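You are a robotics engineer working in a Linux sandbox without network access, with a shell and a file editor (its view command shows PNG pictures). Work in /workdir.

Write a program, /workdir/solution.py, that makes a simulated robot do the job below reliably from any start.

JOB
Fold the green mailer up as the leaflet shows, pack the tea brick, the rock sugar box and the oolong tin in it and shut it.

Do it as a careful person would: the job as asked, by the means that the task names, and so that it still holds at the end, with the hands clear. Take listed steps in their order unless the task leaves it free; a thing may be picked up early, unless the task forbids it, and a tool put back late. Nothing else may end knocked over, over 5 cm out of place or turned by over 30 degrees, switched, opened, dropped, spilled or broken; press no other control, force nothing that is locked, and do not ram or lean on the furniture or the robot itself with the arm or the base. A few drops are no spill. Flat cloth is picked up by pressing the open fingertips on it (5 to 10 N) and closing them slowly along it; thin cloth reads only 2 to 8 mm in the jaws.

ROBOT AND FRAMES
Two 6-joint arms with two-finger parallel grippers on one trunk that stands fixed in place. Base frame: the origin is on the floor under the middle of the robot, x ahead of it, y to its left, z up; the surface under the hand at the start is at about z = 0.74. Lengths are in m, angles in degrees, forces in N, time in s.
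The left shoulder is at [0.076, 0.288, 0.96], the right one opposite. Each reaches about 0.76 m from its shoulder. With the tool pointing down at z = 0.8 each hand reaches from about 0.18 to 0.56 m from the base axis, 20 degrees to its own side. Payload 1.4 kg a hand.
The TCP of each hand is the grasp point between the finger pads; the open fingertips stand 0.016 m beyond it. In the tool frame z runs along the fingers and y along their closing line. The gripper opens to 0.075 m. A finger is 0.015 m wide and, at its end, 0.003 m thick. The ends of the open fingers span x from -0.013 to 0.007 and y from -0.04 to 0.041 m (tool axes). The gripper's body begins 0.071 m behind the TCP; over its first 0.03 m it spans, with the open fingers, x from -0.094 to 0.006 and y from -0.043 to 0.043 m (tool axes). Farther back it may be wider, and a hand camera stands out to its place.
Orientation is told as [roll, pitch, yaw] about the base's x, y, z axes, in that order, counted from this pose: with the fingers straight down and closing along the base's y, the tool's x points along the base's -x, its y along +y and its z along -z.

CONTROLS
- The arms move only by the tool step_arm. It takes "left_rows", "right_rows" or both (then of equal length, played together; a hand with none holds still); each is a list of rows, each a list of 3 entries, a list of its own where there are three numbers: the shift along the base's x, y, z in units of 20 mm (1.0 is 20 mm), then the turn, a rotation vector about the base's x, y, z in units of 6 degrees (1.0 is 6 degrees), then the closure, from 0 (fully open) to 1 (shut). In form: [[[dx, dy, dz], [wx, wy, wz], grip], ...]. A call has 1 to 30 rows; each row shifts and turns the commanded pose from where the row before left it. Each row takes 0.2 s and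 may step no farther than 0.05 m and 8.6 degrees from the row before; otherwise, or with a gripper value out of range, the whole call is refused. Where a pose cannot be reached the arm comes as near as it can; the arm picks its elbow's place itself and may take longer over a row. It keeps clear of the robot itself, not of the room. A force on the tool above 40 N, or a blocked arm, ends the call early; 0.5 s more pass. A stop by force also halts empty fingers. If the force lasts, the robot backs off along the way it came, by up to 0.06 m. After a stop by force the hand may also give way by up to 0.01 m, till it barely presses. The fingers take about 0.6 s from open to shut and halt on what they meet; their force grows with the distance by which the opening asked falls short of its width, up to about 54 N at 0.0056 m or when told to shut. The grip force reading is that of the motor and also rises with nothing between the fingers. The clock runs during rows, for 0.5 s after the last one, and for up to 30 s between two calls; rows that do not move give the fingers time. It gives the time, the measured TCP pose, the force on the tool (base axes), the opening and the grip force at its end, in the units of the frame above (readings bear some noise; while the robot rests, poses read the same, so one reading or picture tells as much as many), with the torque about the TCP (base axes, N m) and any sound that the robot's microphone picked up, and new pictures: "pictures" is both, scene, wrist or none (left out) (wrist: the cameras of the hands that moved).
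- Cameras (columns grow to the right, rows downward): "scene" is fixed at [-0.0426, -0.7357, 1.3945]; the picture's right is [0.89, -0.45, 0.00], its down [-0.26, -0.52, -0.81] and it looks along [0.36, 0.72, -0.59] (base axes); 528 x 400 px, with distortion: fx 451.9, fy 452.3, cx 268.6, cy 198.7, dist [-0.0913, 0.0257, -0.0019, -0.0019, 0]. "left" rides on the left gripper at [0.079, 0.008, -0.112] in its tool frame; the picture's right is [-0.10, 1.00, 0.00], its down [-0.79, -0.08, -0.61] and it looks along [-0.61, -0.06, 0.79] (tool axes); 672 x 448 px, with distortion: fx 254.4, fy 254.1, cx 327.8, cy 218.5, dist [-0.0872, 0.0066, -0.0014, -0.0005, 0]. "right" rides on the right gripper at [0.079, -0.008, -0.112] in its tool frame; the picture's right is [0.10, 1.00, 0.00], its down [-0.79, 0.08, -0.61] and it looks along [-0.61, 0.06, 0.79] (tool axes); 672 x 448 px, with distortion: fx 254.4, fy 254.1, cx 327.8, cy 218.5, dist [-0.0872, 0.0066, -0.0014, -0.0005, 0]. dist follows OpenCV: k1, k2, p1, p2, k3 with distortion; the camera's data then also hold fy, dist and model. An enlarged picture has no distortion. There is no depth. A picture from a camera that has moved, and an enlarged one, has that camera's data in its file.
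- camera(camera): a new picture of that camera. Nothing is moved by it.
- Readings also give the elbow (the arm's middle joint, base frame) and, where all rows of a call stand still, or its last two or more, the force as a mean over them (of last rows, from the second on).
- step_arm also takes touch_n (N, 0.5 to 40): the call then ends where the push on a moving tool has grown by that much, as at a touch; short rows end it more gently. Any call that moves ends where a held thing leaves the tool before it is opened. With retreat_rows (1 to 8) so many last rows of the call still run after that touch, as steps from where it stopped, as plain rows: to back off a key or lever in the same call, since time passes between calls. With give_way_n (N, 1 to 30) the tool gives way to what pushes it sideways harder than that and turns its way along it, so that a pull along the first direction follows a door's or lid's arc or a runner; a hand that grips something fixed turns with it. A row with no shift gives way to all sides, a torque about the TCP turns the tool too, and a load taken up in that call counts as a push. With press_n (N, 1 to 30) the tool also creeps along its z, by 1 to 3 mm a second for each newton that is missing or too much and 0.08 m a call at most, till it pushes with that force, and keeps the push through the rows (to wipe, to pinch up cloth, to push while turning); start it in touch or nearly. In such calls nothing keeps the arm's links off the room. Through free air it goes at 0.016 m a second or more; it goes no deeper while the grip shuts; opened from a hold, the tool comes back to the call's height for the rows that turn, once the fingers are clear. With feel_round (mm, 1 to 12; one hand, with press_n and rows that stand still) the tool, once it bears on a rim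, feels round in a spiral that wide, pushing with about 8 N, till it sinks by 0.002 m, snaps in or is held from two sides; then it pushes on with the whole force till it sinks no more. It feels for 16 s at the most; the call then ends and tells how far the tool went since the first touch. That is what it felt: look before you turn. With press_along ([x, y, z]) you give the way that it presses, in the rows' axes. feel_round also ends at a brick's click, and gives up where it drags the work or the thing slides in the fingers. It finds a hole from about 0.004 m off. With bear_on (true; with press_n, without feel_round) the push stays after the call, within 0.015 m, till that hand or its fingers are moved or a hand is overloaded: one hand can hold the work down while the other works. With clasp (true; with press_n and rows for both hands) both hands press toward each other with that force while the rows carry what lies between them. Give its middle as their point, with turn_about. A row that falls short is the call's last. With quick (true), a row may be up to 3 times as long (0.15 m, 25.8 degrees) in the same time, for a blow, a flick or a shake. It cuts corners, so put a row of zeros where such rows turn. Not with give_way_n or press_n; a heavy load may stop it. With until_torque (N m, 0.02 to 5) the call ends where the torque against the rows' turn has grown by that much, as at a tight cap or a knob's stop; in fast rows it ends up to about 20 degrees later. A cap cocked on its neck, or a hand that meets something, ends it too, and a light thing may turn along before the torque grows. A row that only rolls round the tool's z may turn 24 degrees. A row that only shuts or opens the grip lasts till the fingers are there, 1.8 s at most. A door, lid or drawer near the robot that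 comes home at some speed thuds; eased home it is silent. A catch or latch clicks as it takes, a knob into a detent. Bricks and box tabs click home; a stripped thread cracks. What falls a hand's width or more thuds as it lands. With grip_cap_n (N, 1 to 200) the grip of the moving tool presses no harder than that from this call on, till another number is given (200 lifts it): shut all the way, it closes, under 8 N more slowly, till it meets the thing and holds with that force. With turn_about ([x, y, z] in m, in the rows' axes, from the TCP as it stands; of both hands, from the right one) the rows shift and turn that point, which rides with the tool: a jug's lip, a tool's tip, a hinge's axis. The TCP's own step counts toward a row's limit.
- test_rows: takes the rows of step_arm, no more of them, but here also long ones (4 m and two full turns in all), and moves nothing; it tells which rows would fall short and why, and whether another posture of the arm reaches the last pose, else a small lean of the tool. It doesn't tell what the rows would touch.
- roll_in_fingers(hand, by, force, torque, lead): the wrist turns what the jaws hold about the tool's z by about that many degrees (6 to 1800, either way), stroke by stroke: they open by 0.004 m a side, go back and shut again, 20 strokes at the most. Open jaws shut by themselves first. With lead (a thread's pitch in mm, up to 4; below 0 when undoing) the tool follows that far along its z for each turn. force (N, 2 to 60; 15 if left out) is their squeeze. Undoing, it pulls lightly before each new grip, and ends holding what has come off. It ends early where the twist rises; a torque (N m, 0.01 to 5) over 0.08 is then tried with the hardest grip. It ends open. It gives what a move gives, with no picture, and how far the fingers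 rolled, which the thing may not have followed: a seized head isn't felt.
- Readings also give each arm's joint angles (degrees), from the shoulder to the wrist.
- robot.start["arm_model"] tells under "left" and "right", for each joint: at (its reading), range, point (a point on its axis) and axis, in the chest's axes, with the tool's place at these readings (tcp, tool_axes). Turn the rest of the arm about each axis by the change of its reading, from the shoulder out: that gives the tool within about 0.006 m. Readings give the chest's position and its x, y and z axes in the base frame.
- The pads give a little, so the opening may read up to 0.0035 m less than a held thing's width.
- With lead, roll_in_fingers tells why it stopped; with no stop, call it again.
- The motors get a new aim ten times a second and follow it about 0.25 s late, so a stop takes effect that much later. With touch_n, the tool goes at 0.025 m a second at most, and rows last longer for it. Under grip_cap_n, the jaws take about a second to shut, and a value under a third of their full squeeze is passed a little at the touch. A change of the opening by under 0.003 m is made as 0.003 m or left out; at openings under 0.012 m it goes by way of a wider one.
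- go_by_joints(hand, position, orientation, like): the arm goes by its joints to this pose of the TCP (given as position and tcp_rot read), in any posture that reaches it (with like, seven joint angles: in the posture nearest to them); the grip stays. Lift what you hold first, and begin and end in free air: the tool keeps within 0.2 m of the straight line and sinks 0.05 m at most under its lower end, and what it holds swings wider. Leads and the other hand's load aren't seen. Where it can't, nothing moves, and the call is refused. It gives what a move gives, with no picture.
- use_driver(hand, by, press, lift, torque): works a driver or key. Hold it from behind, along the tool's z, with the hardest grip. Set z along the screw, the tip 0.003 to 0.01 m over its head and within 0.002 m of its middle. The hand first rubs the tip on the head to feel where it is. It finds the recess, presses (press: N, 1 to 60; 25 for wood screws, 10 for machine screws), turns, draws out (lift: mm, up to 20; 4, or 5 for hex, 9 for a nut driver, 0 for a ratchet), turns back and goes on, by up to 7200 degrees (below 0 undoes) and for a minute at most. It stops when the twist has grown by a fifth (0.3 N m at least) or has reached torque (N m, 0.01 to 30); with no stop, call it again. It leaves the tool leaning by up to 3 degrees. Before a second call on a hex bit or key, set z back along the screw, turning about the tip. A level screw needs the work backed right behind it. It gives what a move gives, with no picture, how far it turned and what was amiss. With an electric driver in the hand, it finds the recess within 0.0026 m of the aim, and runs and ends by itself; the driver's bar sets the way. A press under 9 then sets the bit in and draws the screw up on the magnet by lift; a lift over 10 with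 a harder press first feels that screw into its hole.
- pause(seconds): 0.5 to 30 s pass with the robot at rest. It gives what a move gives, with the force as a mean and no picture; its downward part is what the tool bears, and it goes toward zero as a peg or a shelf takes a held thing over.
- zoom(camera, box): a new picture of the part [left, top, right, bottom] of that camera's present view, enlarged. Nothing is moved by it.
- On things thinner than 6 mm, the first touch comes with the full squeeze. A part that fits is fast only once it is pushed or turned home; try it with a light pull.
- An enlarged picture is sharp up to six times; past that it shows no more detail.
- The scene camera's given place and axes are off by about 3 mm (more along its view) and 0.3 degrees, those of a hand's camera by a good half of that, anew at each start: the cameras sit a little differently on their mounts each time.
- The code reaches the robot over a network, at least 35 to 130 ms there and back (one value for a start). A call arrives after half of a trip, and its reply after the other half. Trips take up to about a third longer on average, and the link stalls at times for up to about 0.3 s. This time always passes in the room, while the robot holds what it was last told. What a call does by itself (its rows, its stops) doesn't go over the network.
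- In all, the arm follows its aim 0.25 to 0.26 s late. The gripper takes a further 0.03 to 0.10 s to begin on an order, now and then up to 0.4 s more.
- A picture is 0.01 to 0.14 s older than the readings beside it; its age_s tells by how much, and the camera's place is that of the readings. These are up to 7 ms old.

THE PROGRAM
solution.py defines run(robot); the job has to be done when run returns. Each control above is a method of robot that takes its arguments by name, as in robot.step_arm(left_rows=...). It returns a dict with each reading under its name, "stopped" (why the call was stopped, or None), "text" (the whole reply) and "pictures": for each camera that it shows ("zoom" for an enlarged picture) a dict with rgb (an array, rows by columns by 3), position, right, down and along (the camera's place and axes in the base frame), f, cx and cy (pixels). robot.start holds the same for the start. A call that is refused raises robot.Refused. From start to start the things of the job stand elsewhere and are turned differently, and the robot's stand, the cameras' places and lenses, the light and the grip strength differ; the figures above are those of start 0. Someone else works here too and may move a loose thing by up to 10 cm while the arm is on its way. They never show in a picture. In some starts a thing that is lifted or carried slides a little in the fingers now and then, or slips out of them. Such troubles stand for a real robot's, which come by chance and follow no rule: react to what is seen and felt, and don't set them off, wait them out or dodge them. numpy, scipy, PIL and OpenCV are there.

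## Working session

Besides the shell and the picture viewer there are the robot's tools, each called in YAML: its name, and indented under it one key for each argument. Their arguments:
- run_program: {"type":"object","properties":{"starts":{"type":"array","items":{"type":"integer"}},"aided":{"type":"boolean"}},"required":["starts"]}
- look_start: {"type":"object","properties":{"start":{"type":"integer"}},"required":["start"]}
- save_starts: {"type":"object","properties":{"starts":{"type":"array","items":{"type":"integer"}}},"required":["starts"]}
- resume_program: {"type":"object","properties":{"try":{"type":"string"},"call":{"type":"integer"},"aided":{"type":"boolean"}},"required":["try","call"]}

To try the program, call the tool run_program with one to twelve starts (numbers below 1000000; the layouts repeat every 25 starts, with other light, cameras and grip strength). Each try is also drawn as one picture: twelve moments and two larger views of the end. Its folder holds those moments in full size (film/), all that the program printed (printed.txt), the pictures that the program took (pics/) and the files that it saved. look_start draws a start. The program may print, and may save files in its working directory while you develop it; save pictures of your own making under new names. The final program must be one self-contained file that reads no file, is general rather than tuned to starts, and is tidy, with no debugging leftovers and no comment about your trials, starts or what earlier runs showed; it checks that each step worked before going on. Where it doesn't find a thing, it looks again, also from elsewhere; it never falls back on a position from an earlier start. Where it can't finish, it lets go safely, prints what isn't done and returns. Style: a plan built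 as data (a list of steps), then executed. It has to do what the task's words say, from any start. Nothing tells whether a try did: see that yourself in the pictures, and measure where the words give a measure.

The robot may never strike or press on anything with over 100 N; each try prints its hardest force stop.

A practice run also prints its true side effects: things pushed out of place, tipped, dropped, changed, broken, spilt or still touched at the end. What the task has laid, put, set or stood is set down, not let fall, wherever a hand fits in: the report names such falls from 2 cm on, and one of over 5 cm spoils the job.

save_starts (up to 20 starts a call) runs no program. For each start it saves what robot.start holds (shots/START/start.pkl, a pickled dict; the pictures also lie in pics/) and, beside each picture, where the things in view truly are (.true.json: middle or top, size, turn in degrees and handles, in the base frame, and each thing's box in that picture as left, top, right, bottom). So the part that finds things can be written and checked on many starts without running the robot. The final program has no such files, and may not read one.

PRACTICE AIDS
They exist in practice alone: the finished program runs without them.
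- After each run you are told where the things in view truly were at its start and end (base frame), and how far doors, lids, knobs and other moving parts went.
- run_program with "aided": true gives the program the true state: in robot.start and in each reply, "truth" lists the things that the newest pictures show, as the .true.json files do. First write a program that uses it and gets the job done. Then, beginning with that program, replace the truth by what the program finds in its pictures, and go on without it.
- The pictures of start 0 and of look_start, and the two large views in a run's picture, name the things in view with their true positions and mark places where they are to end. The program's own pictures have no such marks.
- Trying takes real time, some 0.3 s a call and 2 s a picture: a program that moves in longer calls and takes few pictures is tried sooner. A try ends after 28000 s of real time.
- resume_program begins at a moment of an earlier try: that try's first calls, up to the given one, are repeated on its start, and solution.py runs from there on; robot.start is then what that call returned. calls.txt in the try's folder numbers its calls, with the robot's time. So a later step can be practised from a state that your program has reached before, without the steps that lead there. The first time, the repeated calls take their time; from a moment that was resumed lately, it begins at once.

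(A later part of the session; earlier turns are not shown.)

```bash
cd /workdir; ls src dev backup; wc -l src/*.py
```

```text
backup:
src_078

dev:
base.py
build.py
cal0.pkl
cal0.py
cal1.py
cal2.py
cal21.pkl
cal4.pkl
clr.py
e1.py
e10.py
e11.py
e2.py
e3.py
e4.py
e5.py
e6.py
e7.py
e8.py
e9.py
ed.py
hooks.py
items.py
kin.py
kin0.py
lay.py
lib.py
lookpic.py
mock.py
mont.py
pic.py
rb.py
rect.py
rect2.py
st.py
stiff.py
summ.py
t.py
x1.py
x2.py
x3.py
x4.py

src:
a_geom.py
b_rig.py
c_box.py
d_look.py
d_things.py
e_job.py
e_things.py
f_lay.py
g_walls.py
h_sides.py
i_pack.py
j_close.py
z_plan.py
   148 src/a_geom.py
   294 src/b_rig.py
   281 src/c_box.py
    91 src/d_look.py
    82 src/d_things.py
   119 src/e_job.py
   222 src/e_things.py
    73 src/f_lay.py
   181 src/g_walls.py
   320 src/h_sides.py
    30 src/i_pack.py
   219 src/j_close.py
    63 src/z_plan.py
  2123 total
```

```bash
cd /workdir; cat src/a_geom.py src/b_rig.py
```

```text
"""Fold the green mailer, pack the tea brick, the rock sugar box and the oolong tin, and shut it.

Lengths are in mm, angles in degrees, forces in N. A pose is a 4 x 4 matrix in the base frame.
"""
import copy
from collections import namedtuple
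from itertools import product

import cv2
import numpy as np
from scipy import ndimage
from scipy.optimize import least_squares
from scipy.spatial import ConvexHull, cKDTree

TABLE = 740.0
HANDS = ("left", "right")
SIDE = {"left": 1, "right": -1}


class Trouble(Exception):
    """A step did not come out as it should."""


# ---------------------------------------------------------------- geometry

DOWN = np.diag([-1.0, 1.0, -1.0])


def turn(vector):
    return cv2.Rodrigues(np.radians(np.asarray(vector, float)))[0]


def turn_of(R):
    skew = np.array([R[2, 1] - R[1, 2], R[0, 2] - R[2, 0], R[1, 0] - R[0, 1]]) / 2
    sine, cosine = np.linalg.norm(skew), (np.trace(R) - 1) / 2
    if cosine < -0.99:
        return np.degrees(cv2.Rodrigues(np.ascontiguousarray(R))[0].ravel())
    return np.degrees(skew * np.arctan2(sine, cosine) / max(sine, 1e-12))


def rx(angle):
    return turn([angle, 0, 0])


def ry(angle):
    return turn([0, angle, 0])


def rz(angle):
    return turn([0, 0, angle])


def sin(angle):
    return np.sin(np.radians(angle))


def cos(angle):
    return np.cos(np.radians(angle))


def heading(vector):
    return np.degrees(np.arctan2(vector[1], vector[0]))


def wrap(angle, period=360):
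    return (angle + period / 2) % period - period / 2


def pose(position=(0, 0, 0), R=np.eye(3)):
    T = np.eye(4)
    T[:3, :3], T[:3, 3] = R, position
    return T


def inverse(T):
    return pose(-T[:3, :3].T @ T[:3, 3], T[:3, :3].T)


def apply(T, points):
    return np.asarray(points, float) @ T[:3, :3].T + T[:3, 3]


def about(point, R):
    """The motion that turns by R round the point."""
    return pose(point - R @ point, R)


def blend(A, B, share):
    R = turn(share * turn_of(B[:3, :3] @ A[:3, :3].T)) @ A[:3, :3]
    return pose(A[:3, 3] + share * (B[:3, 3] - A[:3, 3]), R)


def gap(A, B):
    """Distance and angle between two poses."""
    return np.linalg.norm(A[:3, 3] - B[:3, 3]), np.linalg.norm(turn_of(A[:3, :3] @ B[:3, :3].T))


def span(start, end, step):
    return np.linspace(start, end, int(np.ceil(abs(end - start) / step)) + 1)


# ---------------------------------------------------------------- arm kinematics

JOINT_LOW = np.array([-148, -88, 2, -88, 2, -118.0])
JOINT_HIGH = np.array([173, 118, 175, 88, 178, 118.0])
JOINT_SPRING = np.array([80, 80, 80, 10, 10, 10.0])      # N m per radian
JOINT_STICK = np.array([0.08, 0.33, 0.25, 0.2, 0.15, 0.12])  # lag that friction leaves
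TIP = pose([-1, 0, 16])                                   # between the fingertips, from the TCP
FULL_OPEN = 75.0


def links(hand, q):
    """Frames of the six joints and of the TCP."""
    s = SIDE[hand]
    frames = [pose([60, 300 * s, 960], rz(-s * q[0]))]
    for step in (pose([20, 0, 0], ry(q[1])), pose([0, 0, 264], ry(q[2] - 90)),
                 pose([245, 0, 60], ry(q[3] - 90)), pose([0, 0, -74], rx(s * (q[4] - 90))),
                 pose(R=rz(s * q[5])), pose([-44, 0, -166.3], DOWN)):
        frames.append(frames[-1] @ step)
    return frames


def joints_for(hand, tcp):
    """Joint angles for a TCP pose, and the room they leave to the limits (below 0: out of reach)."""
    s = SIDE[hand]
    wrist = apply(tcp, [-44, 0, -166.3]) - [60, 300 * s, 960]
    swing = heading(wrist)
    M = rz(-swing) @ tcp[:3, :3] @ DOWN
    pitch = heading([M[2, 2], M[0, 2]])
    out = np.hypot(wrist[0], wrist[1]) - 20 + 74 * sin(pitch)
    up = wrist[2] + 74 * cos(pitch)
    upper, fore, reach = 264, np.hypot(245, 60), np.hypot(out, up)
    bend = np.degrees(np.arccos(np.clip((reach ** 2 - upper ** 2 - fore ** 2) / (2 * upper * fore), -1, 1)))
    shoulder = heading([up, out]) - heading([upper + fore * cos(bend), fore * sin(bend)])
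    elbow = bend + heading([245, 60])
    q = np.array([-s * swing, shoulder, elbow, pitch + 180 - shoulder - elbow,
                  90 - s * np.degrees(np.arcsin(np.clip(M[1, 2], -1, 1))), s * heading([M[1, 1], M[1, 0]])])
    return q, min((q - JOINT_LOW).min(), (JOINT_HIGH - q).min(), (upper + fore - reach) / 2)


def deflection(hand, q, point, force):
    """How far beyond q the joints must aim for the tool to push with this force at this point."""
    s, frames = SIDE[hand], links(hand, q)
    axes = np.array([F[:3, k] * sign for F, k, sign in zip(frames, (2, 1, 1, 1, 0, 2), (-s, 1, 1, 1, s, s))])
    arms = (point - np.array([F[:3, 3] for F in frames[:6]])) / 1000
    return np.degrees(np.cross(axes, arms) @ force / JOINT_SPRING)


# ---------------------------------------------------------------- the grippers' shape, from between the fingertips

def slab(*sections):
    """Corners of a convex part, from its cross-sections (z, least x, most x, least y, most y)."""
    return np.array([(x, y, z) for z, x0, x1, y0, y1 in sections for x in (x0, x1) for y in (y0, y1)], float)


def filled(corners):
    points = [a + share * (b - a) for a in corners for b in corners for share in np.linspace(0, 0.5, 5)]
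    _, first = np.unique(np.round(np.array(points) / 16), axis=0, return_index=True)
    return np.vstack([corners, np.array(points)[first]])


FINGER = [slab((0, -6, 6, 0, 2.5), (-26, -27, 6, 0, 7), (-53, -49, 7, 0, 15)),
          slab((-53, -49, 7, 0, 15), (-73, -95, 8, 0, 22), (-86, -95, 8, 0, 24))]
PALM = [slab((-86, -99, 9, -43, 43), (-109, -99, 9, -43, 43)), slab((-109, -72, -12, -30, 30), (-215, -72, -12, -30, 30)),
        slab((-120, -12, 105, -22, 22), (-155, -12, 105, -22, 22))]
WRIST = slab((-29, 0, 86, -29, 29), (29, 0, 86, -29, 29))     # the fifth joint's motor, in that joint's frame
FINGER_POINTS, PALM_POINTS, WRIST_POINTS = (np.vstack([filled(part) for part in parts]) for parts in (FINGER, PALM, [WRIST]))
FACES = [np.unique(ConvexHull(part).equations.round(6), axis=0) for part in FINGER + PALM + [WRIST]]
CAMERA_PLACE, CAMERA_TILT = np.array([80, 0, -128]), 17
CUBE = slab((-1, -1, 1, -1, 1), (1, -1, 1, -1, 1))


def jaws(finger, opening):
    return [(finger + [0, opening / 2, 0]) * [1, s, 1] for s in (1, -1)]


OPEN_GRIPPER = np.vstack(jaws(FINGER_POINTS, FULL_OPEN) + [PALM_POINTS])
BODY = ((168, 855), (112, 1075))     # front and top of the beam that bears the arms, and of the shoulders on it
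BODY_PLAY = 6                        # the robot's own guard decides about poses this near to them


def tool(roll=0, pitch=0, yaw=0):
    """The tool's axes, turned by yaw about the upright, then leant by pitch about y and by roll about x."""
    return rx(roll) @ ry(pitch) @ rz(yaw) @ DOWN


def looking_at(target, axes, distance):
    """The fingertip pose from which the hand's camera has the target in the free part of its picture."""
    sight = np.array([-sin(CAMERA_TILT), 0, cos(CAMERA_TILT)])
    return pose(target - axes @ (CAMERA_PLACE + distance * sight), axes)


# ---------------------------------------------------------------- the arms

OPEN, SHUT = 0.0, 1.0
ROW_LIMIT = (48, 8.3)
# A fingertip pose, the force to exert, the closure, and where along the closing line the force acts.
Way = namedtuple("Way", "tip push grip touch", defaults=((0, 0, 0), None, 0))


def closure(opening):
    return float(np.clip(1 - opening / FULL_OPEN, OPEN, SHUT))


def landing(tip, force):
    """Ways that touch down gently at this pose before they press with the force."""
    return [tip] + 2 * [Way(tip, (0, 0, -2))] + [Way(tip, (0, 0, -force))]


class Hand:
    """One arm. Its poses are the true ones of the point between the fingertips."""

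    def __init__(self, name, reply):
        self.name, self.side = name, SIDE[name]
        self.offset, self.mount = np.zeros(6), np.eye(4)
        self.read(reply)
        self.eye = inverse(self.reading) @ camera_pose(reply["pictures"][name])
        self.restart(self.reading, closure(self.opening))

    def read(self, reply):
        roll, pitch, yaw = reply[self.name + "_tcp_rot"]
        self.reading = pose(1000 * np.array(reply[self.name + "_position"]), rz(yaw) @ ry(pitch) @ rx(roll) @ DOWN)
        self.q = joints_for(self.name, self.reading)[0]
        self.opening = 1000 * reply[self.name + "_gripper_width"]

    def restart(self, command, grip):
        """Go on from where the arm stands."""
        self.command, self.way = command, Way(self.tip, np.zeros(3), grip)
        self.goal, self.lean, self.trim = self.q + self.offset, np.zeros(6), np.zeros(3)

    @property
    def aim(self):
        return self.way.tip

    @property
    def tip(self):
        return self.tip_at(self.q + self.offset)

    def tip_at(self, q):
        return links(self.name, q)[-1] @ TIP

    def joints(self, tip):
        return joints_for(self.name, tip @ inverse(TIP))[0]

    def room(self, tip):
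        """How far the arm is from its limits, and its gripper and wrist from the robot's body, at this pose."""
        q, room = joints_for(self.name, tip @ inverse(TIP))
        if room < 0:
            return room - BODY_PLAY
        frames = links(self.name, q - self.offset)
        x, _, z = np.vstack([apply(frames[-1] @ TIP, OPEN_GRIPPER)] + [F[:3, 3] - 48 for F in frames[3:5]]).T
        return min(room, *(np.maximum(x - front, z - top).min() / 2 for front, top in BODY))

    def reaches(self, tips):
        """Whether none of these poses is out of reach, or farther out than the present one."""
        return min(map(self.room, tips)) >= min(-BODY_PLAY, self.room(self.aim) - 1)

    def points(self, tip, opening=None):
        """Points all over the gripper."""
        opening = self.opening if opening is None else opening
        return np.vstack([apply(tip, np.vstack(jaws(FINGER_POINTS, opening) + [PALM_POINTS])), apply(self.wrist(tip), WRIST_POINTS)])

    def wrist(self, tip):
        return links(self.name, self.joints(tip))[4]

    def margin(self, tip, opening, points):
        """How far the nearest of these points is outside the gripper and the wrist, at least."""
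        palm, wrist = apply(inverse(tip), points), apply(inverse(self.wrist(tip)), points)
        jaw = np.c_[palm[:, 0], abs(palm[:, 1]) - opening / 2, palm[:, 2]]
        return min((local @ faces[:, :3].T + faces[:, 3]).max(1).min(initial=99)
                   for local, faces in zip([jaw, jaw, palm, palm, palm, wrist], FACES))

    def parts(self):
        """Corners of the convex parts of the gripper, and of the arm behind it."""
        frames = links(self.name, self.q + self.offset)
        gripper = [jaw for part in FINGER for jaw in jaws(part, self.opening)] + PALM
        arm = [np.vstack([apply(F, CUBE * 42) for F in frames[k:k + 2]]) for k in (1, 2, 3)]
        return [apply(self.tip, part) for part in gripper] + arm + [apply(frames[4], WRIST)]

    def command_for(self, way):
        """The pose to ask for. It lies beyond the way by what friction and the push take from the soft joints."""
        q = self.joints(pose(self.trim) @ way.tip)
        self.lean = np.clip(self.lean + (q - self.goal) / 0.1, -1, 1)
        self.goal, self.way = q, way
        bent = deflection(self.name, q, apply(way.tip, [0, way.touch, 0]), way.push)
        return links(self.name, q - self.offset + self.lean * JOINT_STICK + bent)[-1]

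    def complete(self, ways):
        """The ways with every push and grip filled in, after the present one."""
        out = [self.way]
        for way in ways if isinstance(ways, list) else [ways]:
            way = way if isinstance(way, Way) else Way(way)
            out.append(way._replace(push=np.array(way.push, float), grip=out[-1].grip if way.grip is None else way.grip))
        return out


class Rig:
    """Both arms and the cameras."""

    def __init__(self, robot):
        self.robot = robot
        self.left, self.right = self.hands = [Hand(name, robot.start) for name in HANDS]
        self.obstacles = np.zeros((0, 3))
        self.clicks = 0

    def other(self, hand):
        return self.right if hand is self.left else self.left

    def note(self, reply):
        for hand in self.hands:
            hand.read(reply)
        self.clicks += str(reply.get("heard")).count("click")

    def move(self, paths, pace=30, rest=0, may_stop=False, **options):
        """Take the hands through their ways in step, pace mm a row. Gives the reason if the robot stopped."""
        paths = {hand: hand.complete(ways) for hand, ways in paths.items()}
        count = max(map(len, paths.values()))
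        paths = {hand: ways + ways[-1:] * (count - len(ways)) for hand, ways in paths.items()}
        steps = []
        for k in range(1, count):
            legs = {hand: ways[k - 1:k + 1] for hand, ways in paths.items()}
            rows = max(max(np.divide(gap(a.tip, b.tip), (pace, 5.5))) + np.linalg.norm(b.push - a.push) / 5
                       for a, b in legs.values())
            for share in np.linspace(0, 1, max(1, int(np.ceil(rows - 0.15))) + 1)[1:]:
                steps.append({hand: Way(blend(a.tip, b.tip, share), a.push + share * (b.push - a.push), b.grip,
                                        b.touch or a.touch) for hand, (a, b) in legs.items()})
        steps += steps[-1:] * rest
        if not all(hand.reaches(step[hand].tip for step in steps) for hand in paths):
            raise Trouble("a pose is out of reach")
        rows, last = [], {hand: hand.command for hand in paths}
        for step in steps:
            commands = {hand: hand.command_for(way) for hand, way in step.items()}
            parts = int(max(max(np.divide(gap(last[hand], commands[hand]), ROW_LIMIT)) for hand in paths)) + 1
            rows += [{hand: (blend(last[hand], commands[hand], (k + 1) / parts), step[hand].grip) for hand in paths}
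                     for k in range(parts)]
            last = commands
        for first in range(0, len(rows), 30):
            stop = self.send(rows[first:first + 30], options)
            if stop and not may_stop:
                raise Trouble(f"the arm stopped: {stop}")
            if stop:
                for hand in self.hands:
                    if hand.way.push.any():
                        self.move({hand: hand.way}, may_stop=True)
                return stop
        return None

    def send(self, rows, options):
        """Play rows of commanded poses and closures. Gives the reason if they didn't run to their end."""
        steps = {}
        for hand in rows[0]:
            poses = [hand.command] + [row[hand][0] for row in rows]
            steps[hand.name + "_rows"] = [[((b - a)[:3, 3] / 20).tolist(), (turn_of(b[:3, :3] @ a[:3, :3].T) / 6).tolist(),
                                           float(row[hand][1])] for a, b, row in zip(poses, poses[1:], rows)]
        try:
            reply = self.robot.step_arm(pictures="none", **steps, **options)
        except self.robot.Refused as refusal:
            for hand in rows[0]:
                hand.restart(hand.command, closure(hand.opening))
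            return str(refusal)
        self.note(reply)
        stop = reply["stopped"] or next((str(value) for key, value in reply.items() if "reach" in key), None)
        for hand, (command, grip) in rows[-1].items():
            hand.command = command
            if stop:
                hand.restart(hand.reading, grip)
        for hand in self.hands if reply["stopped"] else ():     # a stop takes the push off both hands
            hand.command = hand.reading
        return stop

    def refresh(self, hand):
        """The hand, with readings that are up to date."""
        self.note(self.robot.pause(seconds=0.5))
        return hand

    def settle(self, *hands, within=0.9):
        """In free air: take up what the soft joints leave, till the fingertips are at their aim."""
        for _ in range(3):
            off = [hand for hand in hands if gap(hand.tip, hand.aim)[0] > within]
            if not off:
                return
            for hand in off:
                hand.trim = np.clip(hand.trim + 0.8 * (hand.aim - hand.tip)[:3, 3], -6, 6)
            self.move({hand: hand.aim for hand in off}, rest=1)

    def set_grip(self, hand, grip, cap=200):
        rows = int(np.ceil(abs(grip - hand.way.grip) * (3 if cap == 200 else 5)))
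        return self.move({hand: hand.way._replace(grip=grip)}, rest=rows, may_stop=True, grip_cap_n=cap)

    def travel(self, hand, goal, grip=None, load=np.zeros((0, 3))):
        """Go through free air: up, across and down, no higher than it takes to keep clear of everything."""
        if not hand.reaches([goal]):
            raise Trouble("a pose is out of reach")
        other = self.other(hand)
        things = cKDTree(np.vstack([self.obstacles, other.points(other.tip)]))
        opening = max(hand.opening, 0 if grip is None else FULL_OPEN * (1 - grip))

        def clearance(tip):
            points = np.vstack([hand.points(tip, opening), apply(tip, load)])
            apart = np.linalg.norm(apply(tip, [-43, 0, -140]) - apply(other.aim, [-43, 0, -140])) - 125
            return min(things.query(points, distance_upper_bound=60)[0].min(), points[:, 2].min() - TABLE, apart)

        def raised(tip, level):
            choices = [pose([*tip[:2, 3], level], ry(pitch) @ tip[:3, :3]) for pitch in (0, -15, -30, -45)]
            return tip if tip[2, 3] >= level else next((high for high in choices if hand.room(high) > 5), choices[0])

        needed = np.array([clearance(hand.aim) - 4, 28, clearance(goal) - 4]).clip(max=28)
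        routes = []
        for level in TABLE + np.array([0, 50, 90, 140, 200, 260, 310]):
            a, b = raised(hand.aim, level), raised(goal, level)
            qa, qb = hand.joints(a), hand.joints(b)
            across = [hand.tip_at(qa + s * (qb - qa)) for s in span(0, 1, 4 / (abs(qb - qa).max() + 4))]
            legs = [[blend(p, q, s) for s in span(0, 1, 25 / (gap(p, q)[0] + 25))] for p, q in ((hand.aim, a), (b, goal))]
            if not hand.reaches(across + legs[0] + legs[1]):
                continue
            shares = np.linspace(0, 1, len(across))
            wanted = np.minimum(28, np.minimum(needed[0] + 120 * shares, needed[2] + 120 * shares[::-1]))
            spare = min(min(clearance(tip) - need for tip, need in zip(across, wanted)),
                        *(clearance(tip) - need for leg, need in zip(legs, needed[::2]) for tip in leg))
            routes.append((min(spare, 0), -level, [a, a] + across[1:] + [b, goal]))
            if spare >= 0:
                break
        if not routes or max(routes)[0] < -14:
            raise Trouble(f"the {hand.name} hand has no free way")
        route = max(routes)[2]
        self.move({hand: [route[0]] + [Way(tip, grip=grip) for tip in route[1:]]}, pace=36, rest=1,
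                  **({} if grip is None else {"grip_cap_n": 200}))

    def view(self, hand=None, doubt=(1.5, 0.3)):
        """A picture from this hand's camera, or from the scene camera, with the arms in it masked."""
        camera = hand.name if hand else "scene"
        picture = self.robot.camera(camera=camera)["pictures"][camera]
        where = camera_pose(picture)
        if hand:
            hand.q = joints_for(hand.name, where @ inverse(hand.eye))[0]
            where = hand.tip @ inverse(TIP) @ hand.eye @ hand.mount
        view = View(picture, where, doubt if hand else (4, 0.3))
        for arm in self.hands:
            view.hide(arm.parts()[:5] if arm is hand else arm.parts())
        return view
```

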